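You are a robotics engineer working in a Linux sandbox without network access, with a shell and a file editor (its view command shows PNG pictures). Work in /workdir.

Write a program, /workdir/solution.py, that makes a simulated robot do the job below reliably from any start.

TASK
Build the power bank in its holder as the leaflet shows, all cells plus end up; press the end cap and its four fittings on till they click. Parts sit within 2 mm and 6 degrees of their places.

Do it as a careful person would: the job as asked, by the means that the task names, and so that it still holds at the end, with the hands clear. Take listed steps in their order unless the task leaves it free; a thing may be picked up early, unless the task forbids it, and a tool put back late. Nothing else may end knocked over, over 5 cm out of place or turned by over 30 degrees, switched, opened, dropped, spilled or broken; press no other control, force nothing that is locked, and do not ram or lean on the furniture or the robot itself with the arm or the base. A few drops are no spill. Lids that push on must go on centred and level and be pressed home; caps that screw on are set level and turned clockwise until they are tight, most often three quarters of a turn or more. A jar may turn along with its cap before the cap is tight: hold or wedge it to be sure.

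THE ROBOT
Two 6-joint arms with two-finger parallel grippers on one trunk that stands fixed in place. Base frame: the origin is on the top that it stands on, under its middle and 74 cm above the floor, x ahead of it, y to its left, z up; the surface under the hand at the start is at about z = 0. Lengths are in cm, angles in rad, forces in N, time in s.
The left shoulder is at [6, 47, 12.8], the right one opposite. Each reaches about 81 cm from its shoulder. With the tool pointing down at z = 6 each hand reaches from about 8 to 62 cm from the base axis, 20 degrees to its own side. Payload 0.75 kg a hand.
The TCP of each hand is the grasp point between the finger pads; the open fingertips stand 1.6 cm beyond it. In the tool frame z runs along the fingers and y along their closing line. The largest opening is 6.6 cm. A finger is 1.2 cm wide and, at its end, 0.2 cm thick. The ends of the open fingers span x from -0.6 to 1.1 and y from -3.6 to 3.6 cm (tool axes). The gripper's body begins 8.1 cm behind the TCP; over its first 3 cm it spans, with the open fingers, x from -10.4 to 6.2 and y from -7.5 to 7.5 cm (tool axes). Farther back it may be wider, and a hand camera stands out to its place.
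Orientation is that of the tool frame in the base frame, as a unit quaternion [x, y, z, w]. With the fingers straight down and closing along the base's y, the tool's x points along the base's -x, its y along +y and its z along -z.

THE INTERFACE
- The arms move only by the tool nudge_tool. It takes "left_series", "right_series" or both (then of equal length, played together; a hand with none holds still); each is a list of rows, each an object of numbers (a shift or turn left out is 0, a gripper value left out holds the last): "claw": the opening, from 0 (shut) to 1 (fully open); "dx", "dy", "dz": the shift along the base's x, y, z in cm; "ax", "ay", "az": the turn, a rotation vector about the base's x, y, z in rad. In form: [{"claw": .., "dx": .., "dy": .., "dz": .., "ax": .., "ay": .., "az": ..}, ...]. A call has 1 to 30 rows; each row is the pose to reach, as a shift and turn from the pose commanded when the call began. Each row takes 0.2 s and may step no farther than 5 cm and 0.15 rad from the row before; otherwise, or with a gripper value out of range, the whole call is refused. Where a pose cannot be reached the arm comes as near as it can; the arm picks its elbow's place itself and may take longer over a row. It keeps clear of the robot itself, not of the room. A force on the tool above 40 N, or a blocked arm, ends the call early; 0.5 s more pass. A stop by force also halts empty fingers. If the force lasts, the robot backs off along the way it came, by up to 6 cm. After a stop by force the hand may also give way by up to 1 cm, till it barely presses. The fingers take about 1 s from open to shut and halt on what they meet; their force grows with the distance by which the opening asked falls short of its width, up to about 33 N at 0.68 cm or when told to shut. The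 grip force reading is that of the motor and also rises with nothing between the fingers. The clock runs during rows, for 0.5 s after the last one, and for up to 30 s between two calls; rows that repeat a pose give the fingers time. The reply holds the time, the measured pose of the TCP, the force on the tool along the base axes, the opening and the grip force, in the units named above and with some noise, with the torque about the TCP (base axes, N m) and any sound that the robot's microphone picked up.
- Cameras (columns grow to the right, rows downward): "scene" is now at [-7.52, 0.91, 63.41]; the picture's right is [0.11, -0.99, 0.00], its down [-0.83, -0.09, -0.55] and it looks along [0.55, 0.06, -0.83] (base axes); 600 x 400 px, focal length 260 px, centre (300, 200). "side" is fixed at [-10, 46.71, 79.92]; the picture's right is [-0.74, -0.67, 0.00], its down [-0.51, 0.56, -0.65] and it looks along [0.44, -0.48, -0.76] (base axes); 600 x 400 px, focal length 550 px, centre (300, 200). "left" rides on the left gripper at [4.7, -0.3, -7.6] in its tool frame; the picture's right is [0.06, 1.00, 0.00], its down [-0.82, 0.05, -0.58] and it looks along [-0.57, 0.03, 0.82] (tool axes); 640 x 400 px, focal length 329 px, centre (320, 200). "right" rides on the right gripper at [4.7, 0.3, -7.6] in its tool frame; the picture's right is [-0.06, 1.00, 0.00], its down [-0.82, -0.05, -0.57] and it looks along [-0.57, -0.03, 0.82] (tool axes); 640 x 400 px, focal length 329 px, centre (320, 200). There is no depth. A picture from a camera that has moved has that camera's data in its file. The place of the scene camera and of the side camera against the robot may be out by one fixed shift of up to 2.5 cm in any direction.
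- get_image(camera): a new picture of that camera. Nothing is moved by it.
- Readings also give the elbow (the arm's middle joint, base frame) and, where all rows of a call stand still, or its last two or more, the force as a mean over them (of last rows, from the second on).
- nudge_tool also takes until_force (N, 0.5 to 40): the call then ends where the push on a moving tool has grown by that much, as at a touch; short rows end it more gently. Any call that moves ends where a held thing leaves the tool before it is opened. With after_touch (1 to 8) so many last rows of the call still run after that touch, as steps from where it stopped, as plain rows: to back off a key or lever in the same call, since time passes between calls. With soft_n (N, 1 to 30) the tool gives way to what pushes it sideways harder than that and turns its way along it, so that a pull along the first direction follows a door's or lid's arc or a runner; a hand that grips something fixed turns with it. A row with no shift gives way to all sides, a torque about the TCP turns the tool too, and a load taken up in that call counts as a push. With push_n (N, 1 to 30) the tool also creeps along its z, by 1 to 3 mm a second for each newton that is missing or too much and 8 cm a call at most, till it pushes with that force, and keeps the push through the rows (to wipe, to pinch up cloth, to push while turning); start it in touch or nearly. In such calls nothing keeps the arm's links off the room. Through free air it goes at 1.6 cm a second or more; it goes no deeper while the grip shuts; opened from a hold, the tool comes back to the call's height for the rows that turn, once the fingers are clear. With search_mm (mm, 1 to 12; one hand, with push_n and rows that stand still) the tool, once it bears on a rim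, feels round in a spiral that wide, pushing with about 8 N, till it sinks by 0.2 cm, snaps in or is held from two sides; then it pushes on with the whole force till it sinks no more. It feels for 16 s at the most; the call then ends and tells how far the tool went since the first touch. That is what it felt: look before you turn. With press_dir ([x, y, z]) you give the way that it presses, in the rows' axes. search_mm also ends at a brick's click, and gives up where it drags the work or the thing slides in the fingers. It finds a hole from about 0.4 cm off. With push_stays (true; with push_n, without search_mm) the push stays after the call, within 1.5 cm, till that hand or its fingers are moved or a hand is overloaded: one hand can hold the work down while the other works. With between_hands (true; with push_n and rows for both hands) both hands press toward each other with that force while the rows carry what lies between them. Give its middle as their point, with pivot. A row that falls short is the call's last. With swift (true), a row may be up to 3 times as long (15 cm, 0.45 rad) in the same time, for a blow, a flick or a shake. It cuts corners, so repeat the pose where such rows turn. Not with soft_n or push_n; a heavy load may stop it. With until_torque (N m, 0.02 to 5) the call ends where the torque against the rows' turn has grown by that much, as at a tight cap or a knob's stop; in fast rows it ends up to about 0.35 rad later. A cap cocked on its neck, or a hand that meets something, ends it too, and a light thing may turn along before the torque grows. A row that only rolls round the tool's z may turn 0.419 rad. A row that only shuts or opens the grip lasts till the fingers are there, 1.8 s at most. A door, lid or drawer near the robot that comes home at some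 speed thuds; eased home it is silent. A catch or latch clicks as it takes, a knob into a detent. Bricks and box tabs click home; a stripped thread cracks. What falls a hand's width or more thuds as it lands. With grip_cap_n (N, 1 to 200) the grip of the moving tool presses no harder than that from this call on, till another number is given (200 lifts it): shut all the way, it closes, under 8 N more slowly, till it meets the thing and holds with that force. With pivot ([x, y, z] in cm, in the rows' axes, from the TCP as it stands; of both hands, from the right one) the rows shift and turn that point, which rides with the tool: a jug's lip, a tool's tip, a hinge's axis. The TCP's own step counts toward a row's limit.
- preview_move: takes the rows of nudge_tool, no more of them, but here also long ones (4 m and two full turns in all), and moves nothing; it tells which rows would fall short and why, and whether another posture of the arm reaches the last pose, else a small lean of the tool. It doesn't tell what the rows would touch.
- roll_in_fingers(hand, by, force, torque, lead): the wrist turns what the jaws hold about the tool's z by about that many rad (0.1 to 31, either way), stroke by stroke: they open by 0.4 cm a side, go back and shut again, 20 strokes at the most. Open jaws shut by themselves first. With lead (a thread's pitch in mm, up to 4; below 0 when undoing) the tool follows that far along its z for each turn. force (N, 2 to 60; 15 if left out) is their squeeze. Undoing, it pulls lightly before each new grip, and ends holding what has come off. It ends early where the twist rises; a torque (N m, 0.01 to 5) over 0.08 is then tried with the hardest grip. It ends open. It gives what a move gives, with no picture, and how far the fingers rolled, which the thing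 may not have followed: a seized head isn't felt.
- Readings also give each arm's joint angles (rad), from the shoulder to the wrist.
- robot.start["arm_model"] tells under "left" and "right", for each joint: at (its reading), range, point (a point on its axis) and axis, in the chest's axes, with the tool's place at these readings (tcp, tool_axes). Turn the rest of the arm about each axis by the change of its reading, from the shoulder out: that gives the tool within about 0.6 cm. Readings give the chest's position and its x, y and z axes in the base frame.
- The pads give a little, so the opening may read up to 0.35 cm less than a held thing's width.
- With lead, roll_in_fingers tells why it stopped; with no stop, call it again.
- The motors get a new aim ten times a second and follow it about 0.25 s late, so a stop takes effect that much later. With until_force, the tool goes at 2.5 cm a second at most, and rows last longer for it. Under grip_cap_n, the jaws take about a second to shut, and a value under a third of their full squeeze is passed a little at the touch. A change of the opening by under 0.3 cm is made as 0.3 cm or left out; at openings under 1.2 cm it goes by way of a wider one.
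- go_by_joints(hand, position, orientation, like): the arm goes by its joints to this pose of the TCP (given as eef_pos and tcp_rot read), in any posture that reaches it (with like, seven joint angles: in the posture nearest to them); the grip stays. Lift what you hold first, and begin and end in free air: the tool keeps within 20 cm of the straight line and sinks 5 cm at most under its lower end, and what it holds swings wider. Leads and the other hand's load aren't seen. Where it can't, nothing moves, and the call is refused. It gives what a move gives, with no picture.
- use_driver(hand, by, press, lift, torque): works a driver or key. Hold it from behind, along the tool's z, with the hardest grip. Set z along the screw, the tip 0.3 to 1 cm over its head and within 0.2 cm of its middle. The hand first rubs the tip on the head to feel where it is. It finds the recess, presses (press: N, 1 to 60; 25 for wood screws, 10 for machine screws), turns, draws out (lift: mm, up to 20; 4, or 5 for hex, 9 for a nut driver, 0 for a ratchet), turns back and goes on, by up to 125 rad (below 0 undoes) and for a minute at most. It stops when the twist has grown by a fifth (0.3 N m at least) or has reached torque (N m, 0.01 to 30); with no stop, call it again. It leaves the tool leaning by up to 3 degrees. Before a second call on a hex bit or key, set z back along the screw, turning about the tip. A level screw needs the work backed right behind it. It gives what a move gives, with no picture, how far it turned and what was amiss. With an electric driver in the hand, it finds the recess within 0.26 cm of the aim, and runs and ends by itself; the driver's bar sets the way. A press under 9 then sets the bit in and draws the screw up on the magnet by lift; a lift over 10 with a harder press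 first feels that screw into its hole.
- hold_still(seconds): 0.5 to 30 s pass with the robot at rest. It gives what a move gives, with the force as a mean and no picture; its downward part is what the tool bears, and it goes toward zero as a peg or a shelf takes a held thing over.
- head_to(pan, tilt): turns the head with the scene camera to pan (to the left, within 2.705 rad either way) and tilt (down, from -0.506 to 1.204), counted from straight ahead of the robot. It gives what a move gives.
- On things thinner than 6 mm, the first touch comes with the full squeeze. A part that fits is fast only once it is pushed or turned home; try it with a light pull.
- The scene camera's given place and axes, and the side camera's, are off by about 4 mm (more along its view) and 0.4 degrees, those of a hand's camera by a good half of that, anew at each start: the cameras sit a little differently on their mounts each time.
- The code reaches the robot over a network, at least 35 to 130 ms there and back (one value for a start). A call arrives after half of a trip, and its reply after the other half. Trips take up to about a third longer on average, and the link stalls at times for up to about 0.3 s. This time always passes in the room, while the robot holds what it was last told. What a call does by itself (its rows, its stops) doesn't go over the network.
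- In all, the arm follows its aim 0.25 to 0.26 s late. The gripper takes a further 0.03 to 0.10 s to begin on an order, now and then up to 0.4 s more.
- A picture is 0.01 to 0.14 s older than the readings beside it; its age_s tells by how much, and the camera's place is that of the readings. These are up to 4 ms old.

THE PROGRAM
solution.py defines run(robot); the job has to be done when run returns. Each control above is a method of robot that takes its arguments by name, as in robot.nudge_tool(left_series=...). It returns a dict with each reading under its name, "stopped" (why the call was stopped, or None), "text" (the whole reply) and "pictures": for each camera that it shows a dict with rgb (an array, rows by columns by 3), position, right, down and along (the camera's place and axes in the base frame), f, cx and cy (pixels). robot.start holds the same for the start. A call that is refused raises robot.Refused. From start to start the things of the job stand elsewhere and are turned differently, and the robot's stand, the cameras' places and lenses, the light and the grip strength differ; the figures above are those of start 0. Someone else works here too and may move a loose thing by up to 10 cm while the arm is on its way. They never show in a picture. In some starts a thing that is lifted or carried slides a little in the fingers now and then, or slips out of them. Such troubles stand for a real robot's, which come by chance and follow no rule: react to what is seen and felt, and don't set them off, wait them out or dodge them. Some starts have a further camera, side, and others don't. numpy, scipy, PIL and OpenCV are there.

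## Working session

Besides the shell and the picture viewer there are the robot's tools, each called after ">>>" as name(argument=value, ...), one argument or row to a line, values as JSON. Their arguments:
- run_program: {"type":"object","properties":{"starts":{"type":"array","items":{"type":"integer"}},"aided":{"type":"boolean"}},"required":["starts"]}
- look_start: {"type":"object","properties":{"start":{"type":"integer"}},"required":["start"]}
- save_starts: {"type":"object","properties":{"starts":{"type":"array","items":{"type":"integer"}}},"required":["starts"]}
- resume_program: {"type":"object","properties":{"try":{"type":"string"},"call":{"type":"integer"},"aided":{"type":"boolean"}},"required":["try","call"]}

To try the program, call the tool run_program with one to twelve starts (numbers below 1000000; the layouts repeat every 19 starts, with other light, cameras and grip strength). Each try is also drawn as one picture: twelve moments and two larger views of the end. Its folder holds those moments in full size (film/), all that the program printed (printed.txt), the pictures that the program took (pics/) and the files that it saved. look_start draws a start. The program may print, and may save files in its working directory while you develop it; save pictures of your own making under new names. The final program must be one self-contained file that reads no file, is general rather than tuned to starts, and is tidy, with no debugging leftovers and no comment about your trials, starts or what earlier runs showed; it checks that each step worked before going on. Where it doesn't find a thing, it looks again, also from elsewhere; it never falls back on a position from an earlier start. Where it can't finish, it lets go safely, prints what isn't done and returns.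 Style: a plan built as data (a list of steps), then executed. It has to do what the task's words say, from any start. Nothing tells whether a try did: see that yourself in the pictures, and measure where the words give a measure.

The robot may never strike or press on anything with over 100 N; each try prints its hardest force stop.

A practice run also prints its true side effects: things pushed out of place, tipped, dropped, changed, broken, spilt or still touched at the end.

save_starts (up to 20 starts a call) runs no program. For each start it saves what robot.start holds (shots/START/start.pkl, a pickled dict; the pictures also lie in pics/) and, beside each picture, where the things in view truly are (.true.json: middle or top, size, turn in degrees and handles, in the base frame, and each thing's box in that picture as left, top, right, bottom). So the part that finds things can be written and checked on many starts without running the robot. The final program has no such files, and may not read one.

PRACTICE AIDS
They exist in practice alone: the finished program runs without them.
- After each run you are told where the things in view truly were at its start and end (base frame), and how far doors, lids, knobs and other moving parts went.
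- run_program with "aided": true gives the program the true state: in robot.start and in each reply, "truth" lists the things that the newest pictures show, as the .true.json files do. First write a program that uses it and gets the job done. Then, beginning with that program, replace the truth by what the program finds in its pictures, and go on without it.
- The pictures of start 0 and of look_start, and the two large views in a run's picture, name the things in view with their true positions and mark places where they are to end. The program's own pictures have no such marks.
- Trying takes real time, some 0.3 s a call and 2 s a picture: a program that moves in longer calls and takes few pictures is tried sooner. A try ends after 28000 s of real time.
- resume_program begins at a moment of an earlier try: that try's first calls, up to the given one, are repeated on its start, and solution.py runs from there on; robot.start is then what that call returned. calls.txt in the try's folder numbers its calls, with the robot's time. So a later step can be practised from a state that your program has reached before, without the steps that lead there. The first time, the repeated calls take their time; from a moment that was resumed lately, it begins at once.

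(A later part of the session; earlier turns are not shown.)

```bash
cd /workdir && cat src/70_find.py
```

```text
# ---------------------------------------------------------------- finding things

# hue from, hue to, least saturation, least brightness
HUES = dict(wood=(18, 46, 0.22, 0.17), teal=(172, 203, 0.4, 0.1), green=(110, 172, 0.4, 0.12),
            blue=(203, 240, 0.5, 0.06), purple=(245, 300, 0.3, 0.12), red=(-20, 12, 0.5, 0.2),
            orange=(12, 36, 0.64, 0.2), yellow=(44, 70, 0.42, 0.25))
ALIKE = GAUGE, COVER
UNSEEN = Thing(Kind('what may stand there', (200, 200, 7.8), []), np.eye(4))


def colour_masks(rgb):
    """Which pixels have which colour, once the picture is balanced on the wood and the mat."""
    def sort(image):
        hue, saturation, value = cv2.split(cv2.cvtColor(image.astype(np.float32), cv2.COLOR_RGB2HSV))
        masks = {name: ((hue - lo) % 360 < hi - lo) & (saturation > s) & (value > v)
                 for name, (lo, hi, s, v) in HUES.items()}
        plain = ~np.any(list(masks.values()), axis=0)
        return dict(masks, plain=plain, dark=plain & (value < 0.32))

    rgb = cv2.GaussianBlur(rgb, (0, 0), 0.6)
    masks = sort(rgb)
    gains = np.vstack([rgb[masks['wood']] / (0.70, 0.59, 0.44), rgb[masks['teal']] / (0.18, 0.60, 0.66), (1, 1, 1)])
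    return sort(rgb / np.median(gains, axis=0))


def hull(view, points):
    return cv2.convexHull(np.clip(view.project(points), -2000, 2000).astype(np.float32))[:, 0]


def along_sight(view, point, height):
    return view.on_level(view.project(point), height)


def covered(view, things):
    """The pixels that the fingers or these things take up."""
    mask = np.zeros(view.rgb.shape[:2], np.uint8)
    for thing in things:
        points = apply(thing.T, thing.outline() if thing.kind is LEAFLET else thing.kind.corners) if thing.slabs else []
        points = [p for p in points if (p - view.pos) @ view.T[:3, 2] > 1]
        if points:
            cv2.fillConvexPoly(mask, np.round(hull(view, points)).astype(np.int32), 1)
    mask = cv2.dilate(mask, np.ones((7, 7) if view.hand else (3, 3), np.uint8))
    return (mask | view.hand.near if view.hand else mask) > 0


def in_work_area(points):
    x, y = points[..., 0], points[..., 1]
    return (x > -4) & (x < 61) & (y > -38) & (y < 47) & (np.hypot(x - 6, np.abs(y) - 47) > 17)


def best_match(view, evidence, kind, rest, point, patch, yaws):
    """Score, pose and yaw with which the kind, resting so near the point, covers the evidence best in the patch."""
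    pieces = kind.pieces if kind.tumbles else [kind.corners]
    scale = view.f / np.linalg.norm(point - view.pos)
    radius = np.linalg.norm(kind.size) / 2 * scale
    zoom = min(1.0, max(50 / radius, 8 / (np.sort(kind.size)[1] * scale)))
    pad = int(3 * radius * zoom) + 12
    image = cv2.resize(evidence, None, fx=zoom, fy=zoom, interpolation=cv2.INTER_AREA)
    image = cv2.copyMakeBorder(image, *[2 * pad] * 4, cv2.BORDER_CONSTANT, value=0.3)
    middle = point + EZ * apply(rest, kind.corners)[:, 2].max() / 2
    anchor, best = view.project(middle), (-1.0, None, 0.0)
    for yaw in yaws:
        T = flat(*point, yaw)
        outlines = [(hull(view, apply(T @ rest, piece)) - anchor) * zoom for piece in pieces]
        lead = np.clip(np.ceil(4 - np.vstack(outlines).min(0)).astype(int), 0, pad)
        inside = np.zeros(np.clip(np.vstack(outlines).max(0) + lead + 5, 1, 2 * pad).astype(int)[::-1], np.uint8)
        for outline in outlines:
            cv2.fillConvexPoly(inside, np.round((outline + lead) * 16).astype(np.int32), 1, shift=4)
        ring = cv2.dilate(inside, np.ones((7, 7), np.uint8)) - inside
        template = (inside / max(inside.sum(), 1) - 0.6 * ring / max(ring.sum(), 1)).astype(np.float32)
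        (x0, y0), (x1, y1) = np.round(np.clip(patch, 0, view.size - 1) * zoom).astype(int) + 2 * pad - lead
        window = image[y0:y1 + inside.shape[0], x0:x1 + inside.shape[1]]
        _, score, _, at = cv2.minMaxLoc(cv2.matchTemplate(window, template, cv2.TM_CCORR))
        if score > best[0]:
            pixel = (np.add(at, (x0, y0)) + lead - 2 * pad + 0.5) / zoom - 0.5
            best = score, pose(view.on_level(pixel, middle[2]) - middle) @ T @ rest, yaw
    return best


def guesses(view, kind, things, near=None):
    """For each patch of the kind's colour and each way that it can rest: its likeliest pose there, with a score."""
    if view.masks is None:
        view.masks = colour_masks(view.rgb)
    hidden = covered(view, [t for t in things if t.kind is not MAT and not (t.kind is RACK and kind is CELL)])
    places = view.on_level(np.indices(view.size).T, 1.0)
    scale = view.f / np.linalg.norm((view.on_level(view.centre, 0) if near is None else near) - view.pos)
    area = np.sort(kind.size)[1] * max(kind.size) * scale ** 2
    mask = view.masks[kind.colour].astype(np.uint8)
    contours, tree = cv2.findContours(mask, cv2.RETR_CCOMP, cv2.CHAIN_APPROX_SIMPLE)
    for k, contour in enumerate(contours):
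        if tree[0, k, 3] >= 0 and cv2.contourArea(contour) < 0.5 * area:
            cv2.fillPoly(mask, [contour], 1)
    mask = cv2.morphologyEx(mask, cv2.MORPH_OPEN, np.ones((5, 5) if view.hand else (3, 3), np.uint8))
    evidence = np.where(hidden, 0.3, mask).astype(np.float32)
    wanted = in_work_area(places) & (near is None or np.linalg.norm(places - near, axis=2) < 5 + max(kind.size) / 2)
    count, _, boxes, centres = cv2.connectedComponentsWithStats(mask * (wanted & ~hidden))
    margin = np.array([[-1], [1]]) * area ** 0.5 * 0.4
    for k, rest in product(np.flatnonzero(boxes[1:, 4] > min(0.12 * area, 400)) + 1, kind.rests):
        patch, point = np.array([boxes[k, :2], boxes[k, :2] + boxes[k, 2:4]]), view.on_level(centres[k], 1) - 0.7 * EZ
        alike = not kind.turns and abs(rest[2, 2]) > 0.99
        for yaws in [[0.0]] if alike else np.split(np.arange(-180, 0, 6) * DEG, 3 if kind.tumbles else 1):
            score, T, yaw = best_match(view, evidence, kind, rest, point, patch + margin, yaws)
            if score > 0.3:
                middle = apply(T, (0, 0, kind.size[2] / 2))
                yaws = yaw + np.arange(-6, -5 if alike else 6.1, 1.5) * DEG
                around = view.project(middle) + margin
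                yield best_match(view, evidence, kind, rest, np.r_[middle[:2], 0.3], around, yaws)[:2]


def plus_mark(view, cell, end, scene):
    """How much darker and redder than its surround the middle of an end of the cell (1: top, 0: foot) is.
    None if the view does not show that end well."""
    centre, outward = apply(cell.T, (0, 0, end * CELL.size[2])), cell.T[:3, 2] * (2 * end - 1)
    points = centre + np.vstack([disc(r, n=16) for r in (0.04, 0.09, 0.14, 0.19, 0.33, 0.4)]) @ cell.T[:3, :2].T
    uv = view.project(points)
    hidden = view.look(uv, scene)[0].min() < (centre - view.pos) @ view.T[:3, 2] - 1
    if hidden or unit(view.pos - centre) @ outward < 0.4 or not view.inside(uv).all():
        return None
    red, green, _ = view.sample(uv[None])[0].T + 0.03
    inner, outer = np.split(red / green ** 2, [64])
    return np.percentile(inner, 95) / np.median(outer)


class Finder(Bench):
    """Keeps track of where the things are.  `wanted` tells how many there are of each kind."""

    def __init__(self, robot, wanted):
        super().__init__(robot)
        self.wanted = dict(sorted({RACK: 1, **wanted}.items(), key=lambda item: -sum(item[0].size)))
        self.head = np.eye(4)

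    def levels(self, thing):
        """The heights on which the thing may rest where it is: table, mat, stands, in or on the rack, or any height
        over the holder."""
        def inset(under):
            return (np.array(under.kind.size) / 2 - np.abs(apply(inv(under.T), thing.middle)))[:2].min()

        if thing.kind is not RACK and any(inset(rack) > 0 for rack in self.all(RACK)):
            return [0.62, 1.8]
        if inset(self.one(HOLDER)) > 0:
            return [max(apply(thing.T, thing.kind.corners)[:, 2].min(), self.one(HOLDER).pos[2] + HOLDER.size[2])]
        on_mat = inset(self.one(MAT))
        possible = {0.0: on_mat < 0.6, 0.3: on_mat > -0.6, 1.0: thing.kind in (STRIP, BOARD, GAUGE, CAP)}
        return [level for level in possible if possible[level]]

    def settle(self, views, thing, cm):
        """Fits the thing freely, then as resting level on the ground if it seems to.  Returns how well that agrees."""
        agreement = self.locate(views, [thing], (cm, cm, 0.3), 6)
        loose, kind = thing.T, thing.kind
        up = EZ - loose[:3, 2] * loose[2, 2]
        if kind.turns or abs(loose[2, 2]) > 0.7:
            axis = np.abs(loose[2, :3]).argmax()
            up = loose[:3, axis] * np.sign(loose[2, axis])
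        if unit(up)[2] > np.cos((3 + 6 / max(kind.size)) * DEG):
            rest = kind.resting(pose(rot=turn(np.cross(unit(up), EZ)) @ loose[:3, :3]))
            height = apply(rest, (0, 0, kind.size[2] / 2))[2]
            ground = min(self.levels(thing), key=lambda level: abs(level + height - thing.middle[2]))
            thing.T = shift(*along_sight(views[-1], thing.middle, ground + height)[:2], ground) @ rest
            level = self.locate(views, [thing], (0.2, 0.2, 0.06), (0.5, 0.5, 3))
            if level > agreement - 0.12:
                return level + 0.03
        thing.T = loose
        lowest = apply(loose, kind.corners)[:, 2].min()
        return agreement - 0.05 - 0.6 * max(min(abs(lowest - level) for level in [0.0, *self.levels(thing)]) - 0.12, 0)

    def candidate(self, views, kind, near):
        """The new thing of this kind that the views show best, or None, and a mark for it."""
        found = [(*guess, view) for view in views for guess in guesses(view, kind, self.things, near)]
        best, best_mark, count = None, 1.1, 3 + (5 if kind.tumbles else 2) * len(kind.rests)
        for score, T, view in sorted(found, key=lambda guess: -guess[0])[:count]:
            if 0.5 * score + 1.11 < best_mark:
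                break
            middle = Thing(kind, T).middle
            levels = [0.3] if near is None else self.levels(Thing(kind, T))
            for level, flip in product(levels, (0, np.pi)[:1 + (kind in (BOARD, CAP))]):
                to_level = pose(along_sight(view, middle, middle[2] + level - 0.3) - middle)
                thing = Thing(kind, to_level @ T @ spin(EZ, flip))
                if near is None:
                    mark = score + self.locate(views, [thing], (1, 1, 0), (0, 0, 2))
                else:
                    mark = 0.5 * score + self.settle(views, thing, 0.4) + 0.08 * (thing.T[2, 2] > 0.9)
                if mark > best_mark and all(t.distance(thing.middle[None])[0] > 0 for t in self.all(kind)):
                    best, best_mark = thing, mark
        return best, best_mark

    def identify(self, views, kinds, near=None):
        """Adds the thing of one of these kinds that the views show best; tells whether there was one."""
        best = max((self.candidate(views, kind, near) for kind in kinds), key=lambda found: found[1])[0]
        self.things += [best] if best else []
        return best is not None

    def overview(self):
        """A picture from the head with both arms out of the way."""
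        for arm in self.arms:
            self.park(arm)
        view = View(self.robot.get_image(camera='scene')['pictures']['scene'])
        view.T = self.head @ view.T
        return view

    def find_fixtures(self):
        """Finds mat, leaflet, holder and rack from the head, and calibrates both arms on the holder.  The bench
        ends at a wall behind the mat."""
        for pan, tilt in ((0, 1.0), (0.25, 0.9), (-0.25, 0.9), (0, 1.15)):
            self.robot.head_to(pan=pan, tilt=tilt)
            view, self.things = self.overview(), list(POLE)
            if all([self.identify([view], [kind]) for kind in (MAT, LEAFLET, HOLDER)]):
                break
        else:
            raise Trouble('the mat, the leaflet or the holder is not to be seen')
        self.identify([view], [RACK])
        fixtures, holder = self.others(*POLE), self.one(HOLDER)
        frees = [Free([thing], pose(thing.pos), spread((2, 2, 0), (0, 0, 2))) for thing in fixtures]
        frees.append(Free([view], pose(view.pos), spread((0, 0, 1.5), 0.1)))
        refine([(view, thing) for thing in fixtures], frees, self.things)
        base, seen = Thing(BASE, raised(holder.T, 0.8)), holder.T
        base.built = True
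        self.things.append(base)
        with self.high_up():
            for arm in self.arms:
                self.calibrate(arm, arm is self.arms[0])
        for body in (view, *[thing for thing in fixtures if thing is not holder]):
            body.T = holder.T @ inv(seen) @ body.T
        self.head = view.T @ inv(view.read)
        self.things.append(Thing(WALL, self.one(MAT).T @ shift(y=48)))

    @contextmanager
    def high_up(self):
        """Keeps the arms above anything that may stand on the table."""
        for arm in self.arms:
            if arm.T[2, 3] < 11:
                arm.follow(arm.line(raised(arm.T, 11 - arm.T[2, 3]), 1.5))
        self.things.append(UNSEEN)
        try:
            yield
        finally:
            self.things.remove(UNSEEN)

    def missing(self):
        return [kind for kind, count in self.wanted.items() if len(self.all(kind)) < count]

    def clue(self, view, visited):
        """Where the picture most plainly shows something that no known thing accounts for; None if nowhere."""
        picture = np.round(view.rgb * 255).astype(np.uint8)
        ground = cv2.medianBlur(picture, 25).astype(np.float32)
        odd = np.linalg.norm(picture - ground, axis=2) / (np.linalg.norm(ground, axis=2) + 20)
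        odd = cv2.GaussianBlur(odd, (0, 0), 1.0)
        masks, places = colour_masks(view.rgb), view.on_level(np.indices(view.size).T, 1.0)
        coloured = np.any([masks[kind.colour] for kind in self.missing()], axis=0)
        score = (np.minimum(odd, 0.5) + 0.3 * coloured) * (odd > 0.2) * in_work_area(places)
        score[covered(view, [thing for thing in self.things if thing.kind not in (MAT, RACK)])] = 0
        for point in visited:
            score[np.linalg.norm(places - point, axis=2) < 4] = 0
        if not score.any():
            return None
        score -= (score > 0) * 0.002 * np.linalg.norm(places - visited[-1], axis=2) if visited else 0
        return places[np.unravel_index(score.argmax(), score.shape)]

    def search(self, places):
        """Looks till all parts are known: at the given places, then where the head sees something, then everywhere.
        If that fails, one part may have been taken for another, and the loose ones are all forgotten."""
        visited, overview = [], None
        raster = [p for p in lattice(np.arange(2, 58, 9.0), np.arange(-34, 44, 8.5), [1], 0)[:, :3] if in_work_area(p)]
        with self.high_up():
            while [kind for kind in self.missing() if kind is not RACK]:
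                point = places[len(visited)] if len(visited) < len(places) else None
                if point is None and len(visited) < 30:
                    overview = overview or self.overview()
                    point = self.clue(overview, visited)
                if point is None:
                    raster = [p for p in raster if min(np.linalg.norm(p - q) for q in visited + [np.full(3, 99)]) > 4]
                    if not raster:
                        name = self.missing()[-1].name
                        self.things = [t for t in self.things if t.built or t.kind is RACK or t.kind not in self.wanted]
                        raise Trouble('the %s is nowhere to be seen' % name)
                    point = raster[0]
                visited.append(point)
                self.examine(point)

    def examine(self, point):
        """Looks at a place steeply and at a slant, and brings up to date what is known to lie there.  An arm that
        is folded up to its shoulder measures poorly."""
        for swings, arm in product(((0, 30, -30), (60, -60, 90, -90)), self.nearest(point)):
            T, looks = tool_pose(point, arm.bearing(point)), []
            for at in ((-12, -1.5, 11), (-2, 1.5, 12)):
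                poses = self.viewpoints(arm, T, point, at, swings)
                looks.append(list(islice((p for p in poses if np.hypot(*(p[:2, 3] - arm.chain.shoulder[:2])) > 16), 5)))
            views = [view for look in looks for view in self.first_view(arm, look)] if all(looks) else []
            if len(views) == 2:
                return self.take_stock(views, point)

    def take_stock(self, views, point):
        """Forgets the things near the point that the views no longer show, and adds the missing ones that they do."""
        for thing in self.others(*POLE, UNSEEN):
            if thing.built or thing.kind in (HOLDER, LEAFLET, WALL) or thing.distance(point[None])[0] > 5:
                continue
            T, edges = thing.T, [Edges(view, thing, self.things) for view in views]
            if min(map(len, edges)) > (60 if thing.kind in (MAT, RACK) else 15):
                if self.locate(views, [thing], (0.3, 0.3, 0), (0, 0, 0.1 if thing.kind is MAT else 2)) < 0.4:
                    thing.T = T
                    self.things = self.others(thing) if thing.kind is not MAT else self.things
        found = True
        while found:
            groups = [[kind] for kind in self.missing() if kind not in ALIKE]
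            groups.append([kind for kind in self.missing() if kind in ALIKE])
            found = any([self.identify(views, kinds, point) for kinds in groups if kinds])

    def read_poles(self, cell, views):
        """Turns the cell's pose end for end if the views show that its plus end is the other one.
        Tells whether they show an end at all."""
        for end in (1, 0):
            marks = [mark for mark in (plus_mark(view, cell, end, self.things) for view in views) if mark is not None]
            if marks:
                if (max(marks) > 1.7) != end:
                    cell.T = cell.T @ shift(z=CELL.size[2]) @ spin(EX, np.pi)
                return True
        return False

    def look_at_end(self, cell):
        """Finds out which end of a lying cell is plus."""
        for arm, askew, end in product(self.nearest(cell.middle), (0, 25, -25, 45, -45), (0, 1)):
            point, inward = apply(cell.T, (0, 0, end * CELL.size[2])), cell.T[:3, 2] * (1 - 2 * end)
            T = tool_pose(point, np.arctan2(inward[1], inward[0]))
            views = self.first_view(arm, self.viewpoints(arm, T, point, (-7, 0, 5), [askew]))
            if views and self.locate(views, [cell], (0.5, 0.5, 0.06), (0.5, 0.5, 6), slide=20) < 0.5:
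                raise Trouble('the cell is not where it was', cell)
            if self.read_poles(cell, views):
                return
        raise Trouble('neither end of a lying cell can be seen')
```

```bash
cd /workdir && cat src/30_parts.py src/60_bench.py; cat dev/x_fail.py dev/x_r.py
```

```text
# ---------------------------------------------------------------- the parts (x is the long axis, z = 0 the foot)

CORNERS = ((1, 1), (1, -1), (-1, 1), (-1, -1))
BORES = (np.arange(6) - 2.5) * 2.058
PORTS, WINDOW, BUTTON, LENS = (-4.41, -2.0), 0.8, 3.3, 5.0


def decal(outline, z, colour, edges='t'):
    return Slab(outline, z - 0.01, z + 0.002, colour, edges=edges)


def corner_pieces(x, y, inner, thick, length, *rest, **more):
    """An L-shaped piece in each corner of the rectangle (+-x, +-y)."""
    ell = np.array([(x, inner), (x, y), (x - length, y), (x - length, y - thick[1]),
                    (x - thick[0], y - thick[1]), (x - thick[0], inner)])
    return [Slab((ell * (sx, sy))[::sx * sy], *rest, **more) for sx, sy in CORNERS]


def knob(colour, stem):
    return [Slab(disc(0.59), 0.51, 1.04, colour, rounded=True), Slab(disc(stem, n=12), 0, 0.51, colour, rounded=True)]


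@dataclass(eq=False)
class Kind:
    """`colour` is what it is found by, `lies` the turns about x and y in which it may rest, `turns` in how many turns
    about z it looks the same (0: in all), `tip` how low the fingertips grip it and `leans` how the hand may lean."""
    name: str
    size: tuple
    slabs: list
    colour: str = 'plain'
    lies: tuple = ((0, 0),)
    turns: int = 2
    tip: float = 0.0
    leans: tuple = (0, 6, 12, -6)

    @cached_property
    def pieces(self):
        """The outer corners of each slab."""
        return [np.vstack([np.c_[s.a, np.full(len(s.a), z)][~s.in_hole] for z in (s.z0, s.z1)]) for s in self.slabs]

    @cached_property
    def corners(self):
        return np.vstack(self.pieces)

    @property
    def tumbles(self):
        return len(self.lies) > 2

    @cached_property
    def rests(self):
        return [self.resting(spin(EX, x * DEG) @ spin(EY, y * DEG)) for x, y in self.lies]

    def resting(self, rot):
        """Its pose when it lies on the ground turned like this, with its middle over the origin."""
        return pose((*-apply(rot, (0, 0, self.size[2] / 2))[:2], -apply(rot, self.corners)[:, 2].min())) @ rot


TUMBLES = (0, 0), (65, 0), (-65, 0), (90, 0), (-90, 0), (180, 0)
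MAT = Kind('mat', (68, 28, 0.3), [Slab(rect(68, 28, r=1.0), 0, 0.3, 'teal', edges='tb')], 'teal')
LEAFLET = Kind('leaflet', (42, 1, 29.7), [
    Slab(rect(42, 0.05), 0, 29.7, 'white', edges='bv', rounded=True)], lies=((-27, 0),))
WALL = Kind('wall', (200, 20, 100), [])
RACK = Kind('rack', (12.4, 9.2, 1.5), [
    Slab(rect(12.4, 9.2), 0, 1.5, 'white', [disc(1.0, *at) for at in product((-4.2, 0, 4.2), (-2.7, 2.7))],
         edges='tbv')])
HOLDER = Kind('holder', (17, 8, 0.8), [
    Slab(rect(17, 8, r=0.57), 0, 0.77, 'steel'),
    *corner_pieces(7.408, 2.293, 0.17, (0.72, 0.72), 2.119, 0.77, 2.0, 'brass')])
BASE = Kind('base', (14.8, 3.6, 2.39), [
    Slab(rect(13.1, 2.9, r=0.45), 0, 1.2, 'base', edges=''),
    Slab(rect(12.638, 2.417, r=0.3), 1.2, 2.39, 'base', [disc(0.939, x) for x in BORES], wall='bore', edges='h')])
CELL = Kind('cell', (1.82, 1.82, 6.5), [
    Slab(disc(0.91), 0.06, 6.44, 'purple', rounded=True), Slab(disc(0.665), 6.44, 6.5, 'white', edges='t'),
    Slab(disc(0.665), 0, 0.06, 'tin', edges='')],
    'purple', ((0, 0), (90, 0)), turns=0, tip=4.7, leans=(10, 18, 26, 0, -8))
SPACER = Kind('spacer', (12.63, 2.44, 1.36), [
    Slab(rect(12.63, 2.44, r=0.25), 0, 0.72, 'orange', [rect(12.0, 1.9)], edges='bv'),
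    Slab(rect(12.63, 2.44, r=0.25), 0.72, 0.82, 'orange', [disc(0.41, x) for x in BORES], edges='thf'),
    *corner_pieces(6.228, 1.181, 0.4, (0.3, 0.15), 0.9, 0.82, 1.36, 'orange', edges='t'),
    *[Slab(rect(1.5, 0.35, 5.1 * sx, 0.85 * sy), 0.82, 1.1, 'orange', edges='') for sx, sy in CORNERS]],
    'orange', tip=0.2, leans=(6, 12, 0, 18, -6))
STRIP = Kind('contact strip', (11.22, 1.11, 0.28), [
    Slab(rect(11.22, 1.11), 0, 0.23, 'brown'), Slab(rect(11.0, 0.8), 0.23, 0.29, 'tin', edges=''),
    *[decal(disc(0.19, x, n=12), 0.29, 'gold') for x in BORES]], turns=1, tip=-0.06)
BOARD = Kind('board', (11.83, 2.02, 0.8), [
    Slab(rect(11.83, 2.02, r=0.12), 0, 0.16, 'green', edges='tb'),
    *[Slab(rect(1.45, 0.725, x), 0.16, 0.805, 'tin', side='green', edges='t') for x in (-4.425, -2.013)],
    Slab(rect(2.257, 1.464, WINDOW), 0.16, 0.395, 'black', [rect(2.1, 1.3, WINDOW)]),
    Slab(rect(0.615, 0.615, 3.313), 0.16, 0.495, 'tin', side='green', edges='t'),
    Slab(disc(0.205, 5.05, n=12), 0.16, 0.745, 'white')], 'green', turns=1, tip=-0.15)
GAUGE = Kind('gauge', (2.02, 1.22, 0.6), [
    Slab(rect(2.02, 1.22), 0, 0.6, 'white'), decal(rect(1.805, 0.995), 0.6, 'base')], turns=1, tip=0.33)
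SLEEVE = Kind('sleeve', (13.16, 2.89, 7.1), [
    Slab(rect(13.16, 2.89, r=0.47), 0, 7.1, 'blue', [rect(12.815, 2.545, r=0.3)], wall='navy', edges='tbvh')],
    'blue', tip=5.0, leans=(10, 18, 26, 0))
CAP = Kind('end cap', (13.16, 2.93, 1.0), [
    Slab(rect(13.16, 2.93, r=0.52), 0.155, 1.0, 'white', edges='tbv'),
    Slab(rect(12.6, 2.4), 0, 0.155, 'grey', edges=''),
    *[decal(rect(1.27, 0.565, x), 1.0, 'base') for x in PORTS], decal(rect(2.18, 1.275, 0.81), 1.0, 'black'),
    decal(disc(0.347, BUTTON, n=16), 1.0, 'base'), decal(disc(0.395, LENS, n=16), 1.0, 'base')],
    turns=1, tip=0.3, leans=(6, 12, 0, 18))
RED = Kind('red button', (1.2, 1.2, 1.15), knob('red', 0.3), 'red', TUMBLES, turns=0, tip=0.69)
YELLOW = Kind('yellow lens', (1.2, 1.2, 1.15), knob('yellow', 0.35), 'yellow', TUMBLES, turns=0, tip=0.69)
COVER = Kind('port cover', (1.68, 0.99, 1.05), [
    Slab(rect(1.68, 0.98, r=0.12), 0.56, 1.01, 'black', rounded=True),
    Slab(rect(1.18, 0.5), 0, 0.56, 'black', rounded=True)],
    'dark', (*TUMBLES, (0, 66), (0, -66), (0, 90), (0, -90)), tip=0.69)


class Thing(Body):
    """One part of a kind, where it was last seen."""

    def __init__(self, kind, T):
        super().__init__(kind.slabs, T)
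        self.kind, self.built = kind, False

    @property
    def middle(self):
        return apply(self.T, (0, 0, self.kind.size[2] / 2))

    def outline(self):
        """Points all over its box."""
        x, y, z = (np.linspace(-s / 2, s / 2, int(s / 1.5) + 2) for s in self.kind.size)
        grid = np.stack(np.meshgrid(x, y, z + self.kind.size[2] / 2), -1).reshape(-1, 3)
        return grid if self.kind.turns else grid * (0.8, 0.8, 1)

    def distance(self, points):
        """How far the points lie outside its box or cylinder; less than none inside."""
        half = np.array(self.kind.size) / 2
        p = np.abs(apply(inv(self.T), points) - (0, 0, half[2]))
        if self.kind.turns:
            out = p - half
        else:
            out = np.c_[np.hypot(p[:, 0], p[:, 1]) - half[0], p[:, 2] - half[2]]
        return np.linalg.norm(np.maximum(out, 0), axis=1) + np.minimum(out.max(1), 0)
# ---------------------------------------------------------------- the bench: what is where, and how the arms get there

def facing(rot, point, seen_at):
    """The tool's pose, turned as `rot`, that has the point at these tool coordinates."""
    return pose(point - rot[:3, :3] @ seen_at, rot[:3, :3])


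class Bench:
    """The two arms and the things that are known."""

    # from where the holder is looked at to calibrate an arm: heading, lean, height, opening
    STATIONS = ((10, 12, 20, 6.6), (0, 8, 11, 6.6), (50, 0, 10, 6.6), (100, -10, 10, 5.2), (-40, 10, 10, 6.6),
                (-85, -10, 10, 4), (0, 35, 10, 6.6), (-25, 20, 15, 2.5), (10, 12, 20, 1))

    def __init__(self, robot):
        self.robot = robot
        self.arms = [Arm(robot, side) for side in ('left', 'right')]
        self.things = list(POLE)

    def all(self, kind):
        return [thing for thing in self.things if thing.kind is kind]

    def one(self, kind):
        return self.all(kind)[0]

    def others(self, *these):
        return [thing for thing in self.things if thing not in these]

    def nearest(self, point):
        return sorted(self.arms, key=lambda arm: np.linalg.norm(point - arm.chain.shoulder))

    # -- moving

    def fits(self, arm, T, width, *ignored, load=None):
        """The room that the arm has at pose T; less than none if it is out of reach."""
        q = arm.chain.posture(T)
        return -9.0 if q is None else room(arm, q, width, self.others(arm.held, *ignored), load)

    def viewpoints(self, arm, T, point, seen_at, swings=(0, 30, -30, 60, -60, 90, -90)):
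        """Free poses, turned much as T, that have the point near these tool coordinates; the likest first."""
        outward = np.cross(unit((point - arm.chain.shoulder) * (1, 1, 0)), EZ)
        for swing, side, farther, lean in product(swings, (1, 0), (0, 2, 4, 7), (0, 8, -8, 16, -16, 25, -25)):
            rot = spin(outward, lean * DEG) @ spin(EZ, swing * DEG) @ T
            look = facing(rot, point, np.multiply(seen_at, (1, side, 1)) + (-0.5 * farther, 0, farther))
            if self.fits(arm, look, arm.full) > 1.0:
                yield look

    def first_view(self, arm, looks, width=None, rest=2):
        """A list with a picture from the first of these poses that the hand can get to, fully open if not told."""
        for look in islice(looks, 5):
            with suppress(NoWay):
                self.travel(arm, look, width or arm.full, rest)
                return [arm.view()]
        return []

    def look_at(self, arm, T, point, seen_at):
        """A picture of the point, taken with the hand open and turned much as T."""
        for view in self.first_view(arm, self.viewpoints(arm, T, point, seen_at)):
            return view
        raise NoWay('the %s hand cannot get a view' % arm.side)

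    def park(self, arm):
        if np.linalg.norm(arm.T[:3, 3] - self.home(arm)[:3, 3]) > 6:
            self.go(arm, self.home(arm), None if arm.held else arm.full, 0)

    def travel(self, arm, T, width=None, rest=2):
        for other in self.arms:
            if other is not arm:
                self.park(other)
        self.go(arm, T, width, rest)

    def go(self, arm, T, width, rest):
        goal = arm.chain.posture(T)
        path = goal is not None and route(arm, goal, max(width or 0, arm.width), self.others(arm.held))
        if not path:
            raise NoWay('the %s arm has no free way' % arm.side)
        if width is not None:
            rest = max(rest, int(abs(width - arm.width) + 1) - len(path))
        if not arm.follow(path, width, rest):
            raise Trouble('the %s arm was stopped: %s' % (arm.side, arm.reply['stopped']))

    @staticmethod
    def home(arm):
        return tool_pose(arm.chain.shoulder * (1, 0.9, 0) + (18, 0, 24), 0)

    # -- measuring

    def locate(self, views, things, cm, deg, slide=0):
        """Fits the things, as one, to the views.  They may be off by these shifts and turns along and about the
        base axes.  Returns how well the views agree with the result."""
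        lead, view = things[0], views[-1]
        if slide:
            edges = [e for e in (Edges(view, thing, self.things) for thing in things) if len(e)]
            if not edges:
                return 0.0
            point = apply(edges[0].body.T, edges[0].p.mean(0))
            jump = pose(view.on_level(view.project(point) + best_slide(edges, slide), point[2]) - point)
            for thing in things:
                thing.T = jump @ thing.T
        turns = np.broadcast_to(deg, 3) * (1, 1, lead.kind.turns > 0 or abs(lead.T[2, 2]) < 0.9)
        frees = [Free(things, pose(lead.middle), spread(cm, turns))]
        for v in views:
            apart = np.linalg.norm(gap6(v.T, view.T) * (0.01, 0.01, 0.01, 1, 1, 1))
            frees.append(Free([v], v.T, spread(0.01 + 0.15 * apart, 0.04 + 0.3 * apart)))
        poses, start = [v.T for v in views], lead.T
        spans = (8, 6, 4, 3, 2, 2) if slide else (4, 3, 2, 2)
        agreement = pooled(refine(list(product(views, things)), frees, self.things, spans))
        for v, T in zip(views, poses):
            v.T = T
        if not lead.kind.turns:
            lead.T = lead.T @ spin(EZ, -yaw_of(inv(start) @ lead.T))
        return agreement

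    def track(self, views, view, things, cm, deg):
        """Adds the view to the list and fits the things to it, if it shows them near their places."""
        before = [thing.T for thing in things]
        best, poses = 0.45, before
        for slide in (0, 10, 30):
            for thing, T in zip(things, before):
                thing.T = T
            overall = self.locate([*views, view], things, cm, deg, slide)
            mark = min(overall, pooled([Edges(view, thing, self.things) for thing in things])) - slide / 300
            if mark > best:
                best, poses = mark, [thing.T for thing in things]
            if best > 0.72:
                break
        for thing, T in zip(things, poses):
            thing.T = T
        views += [view] * (poses is not before)

    def calibrate(self, arm, first):
        """Looks at the holder from all round and fits the errors of the arm's readings and of its camera's mount."""
        holder, base, chain, mount = self.one(HOLDER), self.one(BASE), arm.chain, arm.mount
        guess = holder.T
        ahead = arm.bearing(holder.pos)
        inward = np.sign(chain.shoulder[1])
        unsure = np.r_[chain.UNSURE, [0.25] * 3, [0.3 * DEG] * 3, np.array([3, 3, 0.1]) * (1 if first else 1e-4)]
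        x, shots = np.zeros(len(unsure)), []

        def unpack(x):
            return x[:16], mount @ step6(x[16:22]), guess @ flat(x[22], x[23], 0, x[24])

        def misfit(x):
            errors, camera, place = unpack(x)
            found = [weight @ log6(inv(place @ seen) @ chain.bent(q, errors)[0] @ camera)
                     for q, seen, weight, _ in shots]
            return np.concatenate(found + [shot[3].misfit(camera) * 0.7 for shot in shots[2:]] + [x / unsure])

        for heading, lean, height, width in self.STATIONS:
            aim = np.array([4.7 - (height + 7.6) * np.tan((21 if width > 4.5 else 14) * DEG), 0, height])
            turned = [tool_pose((0, 0, 0), ahead + heading * DEG * inward, (lean + more) * DEG)
                      for more in (0, 8 if abs(heading) < 90 else -8)]
            options = [raised(facing(rot, base.middle, aim), up) for up in (0, 2, 4) for rot in turned]
            views = self.first_view(arm, (T for T in options if self.fits(arm, T, arm.full) > 1.5), width, 3)
            if not views:
                continue
            view, reach = views[0], (75, 40, 40, 14)[min(len(shots), 3)]
            du, dv = best_slide([Edges(view, thing, self.things) for thing in (holder, base)], reach) / view.f
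            view.T = view.T @ step6(np.array([0, 0, 0, dv, -du, 0]))
            free, play = Free([view], view.T, spread(1, 3)), Free([base], base.T, spread((0.03, 0.03, 0), (0, 0, 0.2)))
            edges = refine([(view, holder), (view, base)], [free, play], self.things, (12, 9, 6, 4, 3, 2))
            if edges[0].agreement() < 0.6:
                continue
            weight = np.linalg.inv(np.linalg.cholesky(free.cov + spread(0.008, 0.03)))
            shots.append((arm.q, inv(holder.T) @ view.T, weight, view.hand))
            for shot in shots[2:]:
                shot[3].measure(arm.mount, 9 if len(shots) < 6 else 4)
            x = least_squares(misfit, x, x_scale=unsure, loss='soft_l1', f_scale=1.5, max_nfev=12).x
            chain.errors, arm.mount, holder.T = unpack(x)
            base.T = raised(holder.T, 0.8)
        if len(shots) < 5:
            raise Trouble('the %s hand could not see the holder well enough' % arm.side)
FAILED=[]
@wrap_method(Builder,'inspect')
def _(old,self,m,step):
    old(self,m,step)
    if not step.click and not any(s is step for s in FAILED):
        FAILED.append(step); raise Trouble('forced doubt about the %s'%step.kind.name)
LAST=12
def run(robot):
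    b,s=restore(robot)
    try:
        for step in PLAN[s.get('step',-1)+1:LAST]: b.do(step)
        print('done')
    except Exception as e:
        log(traceback.format_exc()); print('failed',e)
LAST=None
```

```bash
cd /workdir && cat dev/ed.py && cat dev/hooks.py | head -150 && grep -h "DROPPED" runs/02[5-9]_*/log.txt runs/03*_*/log.txt | cut -c1-150 | head -40; grep -h "PRINT" runs/02[8-9]_*/log.txt runs/031*_*/log.txt | sed 's/PRINT [0-9]* //' | sort | uniq -c | sort -rn
```

```text
def sub(f,a,b):
    s=open(f).read(); assert s.count(a)==1,(f,s.count(a),a); open(f,'w').write(s.replace(a,b))
def tail(f,a,b):
    s=open(f).read(); assert s.count(a)==1,(f,s.count(a),a); open(f,'w').write(s[:s.index(a)]+b)
def between(f,a,z,b):
    s=open(f).read(); assert s.count(a)==1,(f,s.count(a),a); i=s.index(a); j=s.index(z,i+len(a)); open(f,'w').write(s[:i]+b+s[j:])
import pickle, time, traceback
np.set_printoptions(precision=2,suppress=True,linewidth=200)
LOG=open('log.txt','w'); MOVES=open('moves.pkl','wb'); PICS=[]; T0=time.time(); NCALL=[0]
def log(*a):
    LOG.write(' '.join(str(x) for x in a)+'\n'); LOG.flush()
def v6(g): return '%s mm %s deg'%(np.round(g[:3]*10,1),np.round(g[3:]/DEG,1))
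def draw(view,edges,name):
    z=2; im=(np.clip(view.rgb[:,:,::-1],0,1)**.7*255).astype(np.uint8); im=cv2.resize(im,None,fx=z,fy=z,interpolation=cv2.INTER_CUBIC)
    for e in edges:
        if not len(e): continue
        e.measure(2.0); uv=e.project()[0]; err=e.misfit()[0]
        for p,r,s in zip(uv,err,e.sure):
            q=(p+.5)*z-.5
            cv2.circle(im,(int(q[0]*16),int(q[1]*16)),16,(0,255,0) if s>0 and abs(r)<.6 else (0,255,255) if s>0 and abs(r)<1.2 else (0,0,255),-1,cv2.LINE_AA,4)
    cv2.imwrite(name,cv2.rotate(im,cv2.ROTATE_180),[1,85])
_send=Arm.send
def send(self,rows,width=None,**how):
    q0=self.q; r=_send(self,rows,width); NCALL[0]+=1; o=self.reply
    pickle.dump((NCALL[0],self.side,np.array(rows),q0,self.q,torques(self),self.chain.bent(q0)[1],o['t'],bool(o['stopped']),how),MOVES); MOVES.flush()
    extra={k:v for k,v in o.items() if not k.startswith(('left','right','chest','head','text','pictures','truth')) and k!='t' and not k.startswith('stops') and v}
    if extra or how: log('   call',NCALL[0],how,extra,'F',o[self.side+'_force'])
    return r
Arm.send=send
_view=Arm.view
LASTPOSE={}; QUIET=[0]; BENCH=[None]; LAST=[None]
def flush(v=None):
    if v is not None: draw(v,v.drawn,'o%04d.jpg'%v.n)
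def view(self):
    v=_view(self); NCALL[0]+=1; v.n=NCALL[0]; v.side=self.side; v.drawn=[]; b=BENCH[0]
    pickle.dump(dict(png=cv2.imencode('.png',np.round(v.rgb*255).astype(np.uint8))[1],T=v.T,f=v.f,mount=self.mount,width=self.width,tool=self.T,side=self.side,
        held=b.things.index(self.held) if self.held else None,things=[(t.kind.name,t.kind.size,t.T,t.built) for t in b.things]),open('v%04d.pkl'%v.n,'wb'))
    return v
Arm.view=view
_init=Bench.__init__
def init(self,robot): _init(self,robot); BENCH[0]=self; START0[0]=robot.start
Bench.__init__=init
_refine=refine
def refine(pairs,*a,**k):
    e=_refine(pairs,*a,**k); v=pairs[-1][0]
    if hasattr(v,'n') and not QUIET[0]: v.drawn=[x for x in v.drawn if not any(x.body is y.body for y in e)]+[x for x in e if x.view is v]
    return e
def torques(a):
    J=a.chain.nominal(a.q)[1]; return J.T@np.r_[np.array(a.reply[a.side+'_force'])/100,a.reply[a.side+'_moment']]
_steer=Arm.steer
def steer(self,T,point,turning=False,gain=1.):
    r=_steer(self,T,point,turning,gain); log('   creep',NCALL[0],'T' if turning else ' ','z %.2f'%T[2,3],'err',v6(-r),'F',self.reply[self.side+'_force']); return r
Arm.steer=steer
_locate=Bench.locate
def locate(self,views,things,*a,**k):
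    T=things[0].T; r=_locate(self,views,things,*a,**k)
    if QUIET[0]: return r
    flush(views[-1]); LASTPOSE[id(things[0])]=things[0].T
    log('  locate',views[-1].n,things[0].kind.name,'agree %.2f'%r,'moved',v6(gap6(T,things[0].T)),'at',things[0].pos,'tilt %.1f'%(tilt_of(things[0].T)/DEG)); return r
Bench.locate=locate
_cg=Builder.check_grip
def check_grip(self,arm,view,*a,**k):
    g=arm.grip; r=None
    try: r=_cg(self,arm,view,*a,**k)
    finally:
        e=Edges(view,arm.held,self.things); view.drawn=[x for x in view.drawn if x.body is not arm.held]+[e]; flush(view)
        log('  grip',view.n,r,'agree %.2f'%e.agreement(),'moved',v6(gap6(np.eye(4),pose(-PAD)@arm.grip@inv(g)@pose(PAD))),'w',arm.width)
    return r
Builder.check_grip=check_grip
KINDS={k.name:k for k in (MAT,WALL,LEAFLET,RACK,HOLDER,BASE,CELL,SPACER,STRIP,BOARD,GAUGE,SLEEVE,CAP,RED,YELLOW,COVER)}
def save(b,name,**more):
    al=b.others(UNSEEN)
    pickle.dump(dict(things=[(t.kind.name,t.kind.size,t.T,t.built) for t in al[2:]],
        arms=[(a.chain.errors,a.mount,a.slack,a.full,al.index(a.held) if a.held else None,a.grip) for a in b.arms],
        model={k:START0[0][k] for k in ('arm_model',)},n=NCALL[0],head=b.head,**more),open(name,'wb'))
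    log('SAVED',name,'call',NCALL[0])
START0=[None]
def restore(robot,cls=None):
    import base64
    s=pickle.loads(base64.b64decode(STATE)); st=robot.start
    for k,v in s['model'].items(): st[k]=v
    pics=st.setdefault('pictures',{})
    n=0
    for side in ('left','right'):
        if side not in pics: pics[side]=robot.get_image(camera=side)['pictures'][side]; n+=1
    START0[0]=st
    b=Builder(robot,Counter(x.kind for x in PLAN)); NCALL[0]=s['n']+n; b.head=s['head']
    for name,size,T,built in s['things']:
        t=Thing(KINDS.get(name) or Kind(name,size,[]),T); t.built=built and name!='holder'; b.things.append(t)
    for a,(e,m,sl,f,h,g) in zip(b.arms,s['arms']):
        a.chain.errors,a.mount,a.slack,a.full,a.grip=e,m,sl,f,g; a.held=None if h is None else b.things[h]
    return b,s

def wrap_method(cls,name):
    def deco(f):
        old=getattr(cls,name); static=isinstance(cls.__dict__[name],staticmethod)
        new=lambda *a,**k: f(old,*a,**k)
        setattr(cls,name,staticmethod(new) if static else new)
    return deco
@wrap_method(Finder,'identify')
def _(old,self,views,kinds,near=None):
    QUIET[0]+=1
    try: r=old(self,views,kinds,near)
    finally: QUIET[0]-=1
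    if r:
        t=self.things[-1]; es=[Edges(v,t,self.things) for v in views]
        log('  FOUND',t.kind.name,t.middle,'z %.2f tilt %.0f yaw %.0f'%(t.pos[2],tilt_of(t.T)/DEG,yaw_of(t.T)/DEG),['%.2f'%e.agreement() for e in es])
        for v,e in zip(views,es):
            if hasattr(v,'n'): v.drawn.append(e); flush(v)
    return r
@wrap_method(Finder,'take_stock')
def _(old,self,views,point):
    log('EXAMINE',point,views[0].side,[v.n for v in views]); before=list(self.things); [flush(v) for v in views]; old(self,views,point)
    for t in before:
        if t not in self.things: log('  DROPPED',t.kind.name,t.middle)
@wrap_method(Finder,'overview')
def _(old,self):
    v=old(self); NCALL[0]+=1; pickle.dump(dict(png=cv2.imencode('.png',np.round(v.rgb*255).astype(np.uint8))[1],T=v.T,f=v.f,side='scene',held=None,tool=None,
        things=[(t.kind.name,t.kind.size,t.T,t.built) for t in self.things]),open('v%04d.pkl'%NCALL[0],'wb')); log('OVERVIEW',NCALL[0]); return v
@wrap_method(Finder,'find_fixtures')
def _(old,self):
    NCALL[0]+=1; old(self); log('CALIBRATED',self.one(HOLDER).pos,'head',v6(log6(self.head)),[a.chain.errors[:6]/DEG for a in self.arms],'time %.0f'%(time.time()-T0)); save(self,'cal.pkl')
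@wrap_method(Finder,'read_poles')
def _(old,self,cell,views):
    log('  POLES',[v.n for v in views],'tilt %.0f'%(tilt_of(cell.T)/DEG),[[m and round(float(m),2) for m in (plus_mark(v,cell,e,self.things) for v in views)] for e in (1,0)]); return old(self,cell,views)
@wrap_method(Builder,'sink')
def _(old,arm,T,point,depth,**k):
    e0=-arm.error(T,point); r=old(arm,T,point,depth,**k); log('  SINK',NCALL[0],'from',v6(e0),'rests %.2f owed %.2f'%r,'now',v6(-arm.error(T,point))); return r
@wrap_method(Arm,'press')
def _(old,self):
    T=self.T; n=NCALL[0]; old(self); log('  PRESS',NCALL[0]-n-1,'steps, clicked',self.clicked,v6(gap6(T,self.T)))
@wrap_method(Arm,'jaws')
def _(old,self,w):
    T=self.T; old(self,w); log('  jaws',v6(gap6(T,self.T)),'w',self.width)
@wrap_method(Builder,'pick')
def _(old,self,m):
    T=m.thing.T@m.hold; log(' PICK',NCALL[0],m.thing.kind.name,m.arm.side,m.thing.middle,'tilt %.0f'%(tilt_of(m.thing.T)/DEG),'gap',m.gap,'tool z',T[:3,2]); old(self,m); log('  tips in part',apply(inv(m.arm.grip),TIPS)[:,2])
@wrap_method(Builder,'set_down')
def _(old,self,m,goal):
    log(' SETDOWN',NCALL[0],m.thing.kind.name,goal[:3,3]); old(self,m,goal)
@wrap_method(Builder,'inspect')
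def _(old,self,m,step):
    ok=False
    try: old(self,m,step); ok=True
    finally: log('RESULT',step.kind.name,ok,v6(log6(inv(self.goal(step)@m.turn)@LASTPOSE[id(m.thing)])) if id(m.thing) in LASTPOSE else '')
@wrap_method(Builder,'push_home')
def _(old,self,m,step):
    log(' PUSHHOME',NCALL[0]); old(self,m,step)
@wrap_method(Builder,'correct_range')
def _(old,arm,lower):
    log('  RANGE %.2f'%lower); old(arm,lower)
@wrap_method(Bench,'track')
def _(old,self,views,view,*a):
    old(self,views,view,*a)
    if view not in views: log('  UNUSED',view.n)
@wrap_method(Builder,'do')
  DROPPED rack [19.94 16.75  1.05]
     32 The power bank is built.
     13 the port cover is nowhere to be seen; trying again
      6 the port cover is not where it was; trying again
      6 the board is nowhere to be seen; trying again
      3 the cell is not where it was; trying again
      2 the right hand does not rise; trying again
      2 the cell has slipped in the fingers; trying again
      2 Stopped: too many tries have failed.  Not done: port cover.
      1 the yellow lens is not where it was; trying again
      1 the right arm has no free way; trying again
      1 the port cover has slipped in the fingers; trying again
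      1 the port cover does not sit right; trying again
      1 the port cover does not go in; trying again
      1 the left arm was stopped: stopped in row 8 (left hand): the force on the tool passed its limit at 40 N (the readings are from after the stop); the commanded pose is now the measured one; trying again
      1 the board is not where it was; trying again
      1 the board does not sit right; trying again
      1 Stopped: too many tries have failed.  Not done: board, gauge, sleeve, end cap, red button, yellow lens, port cover, port cover.
```

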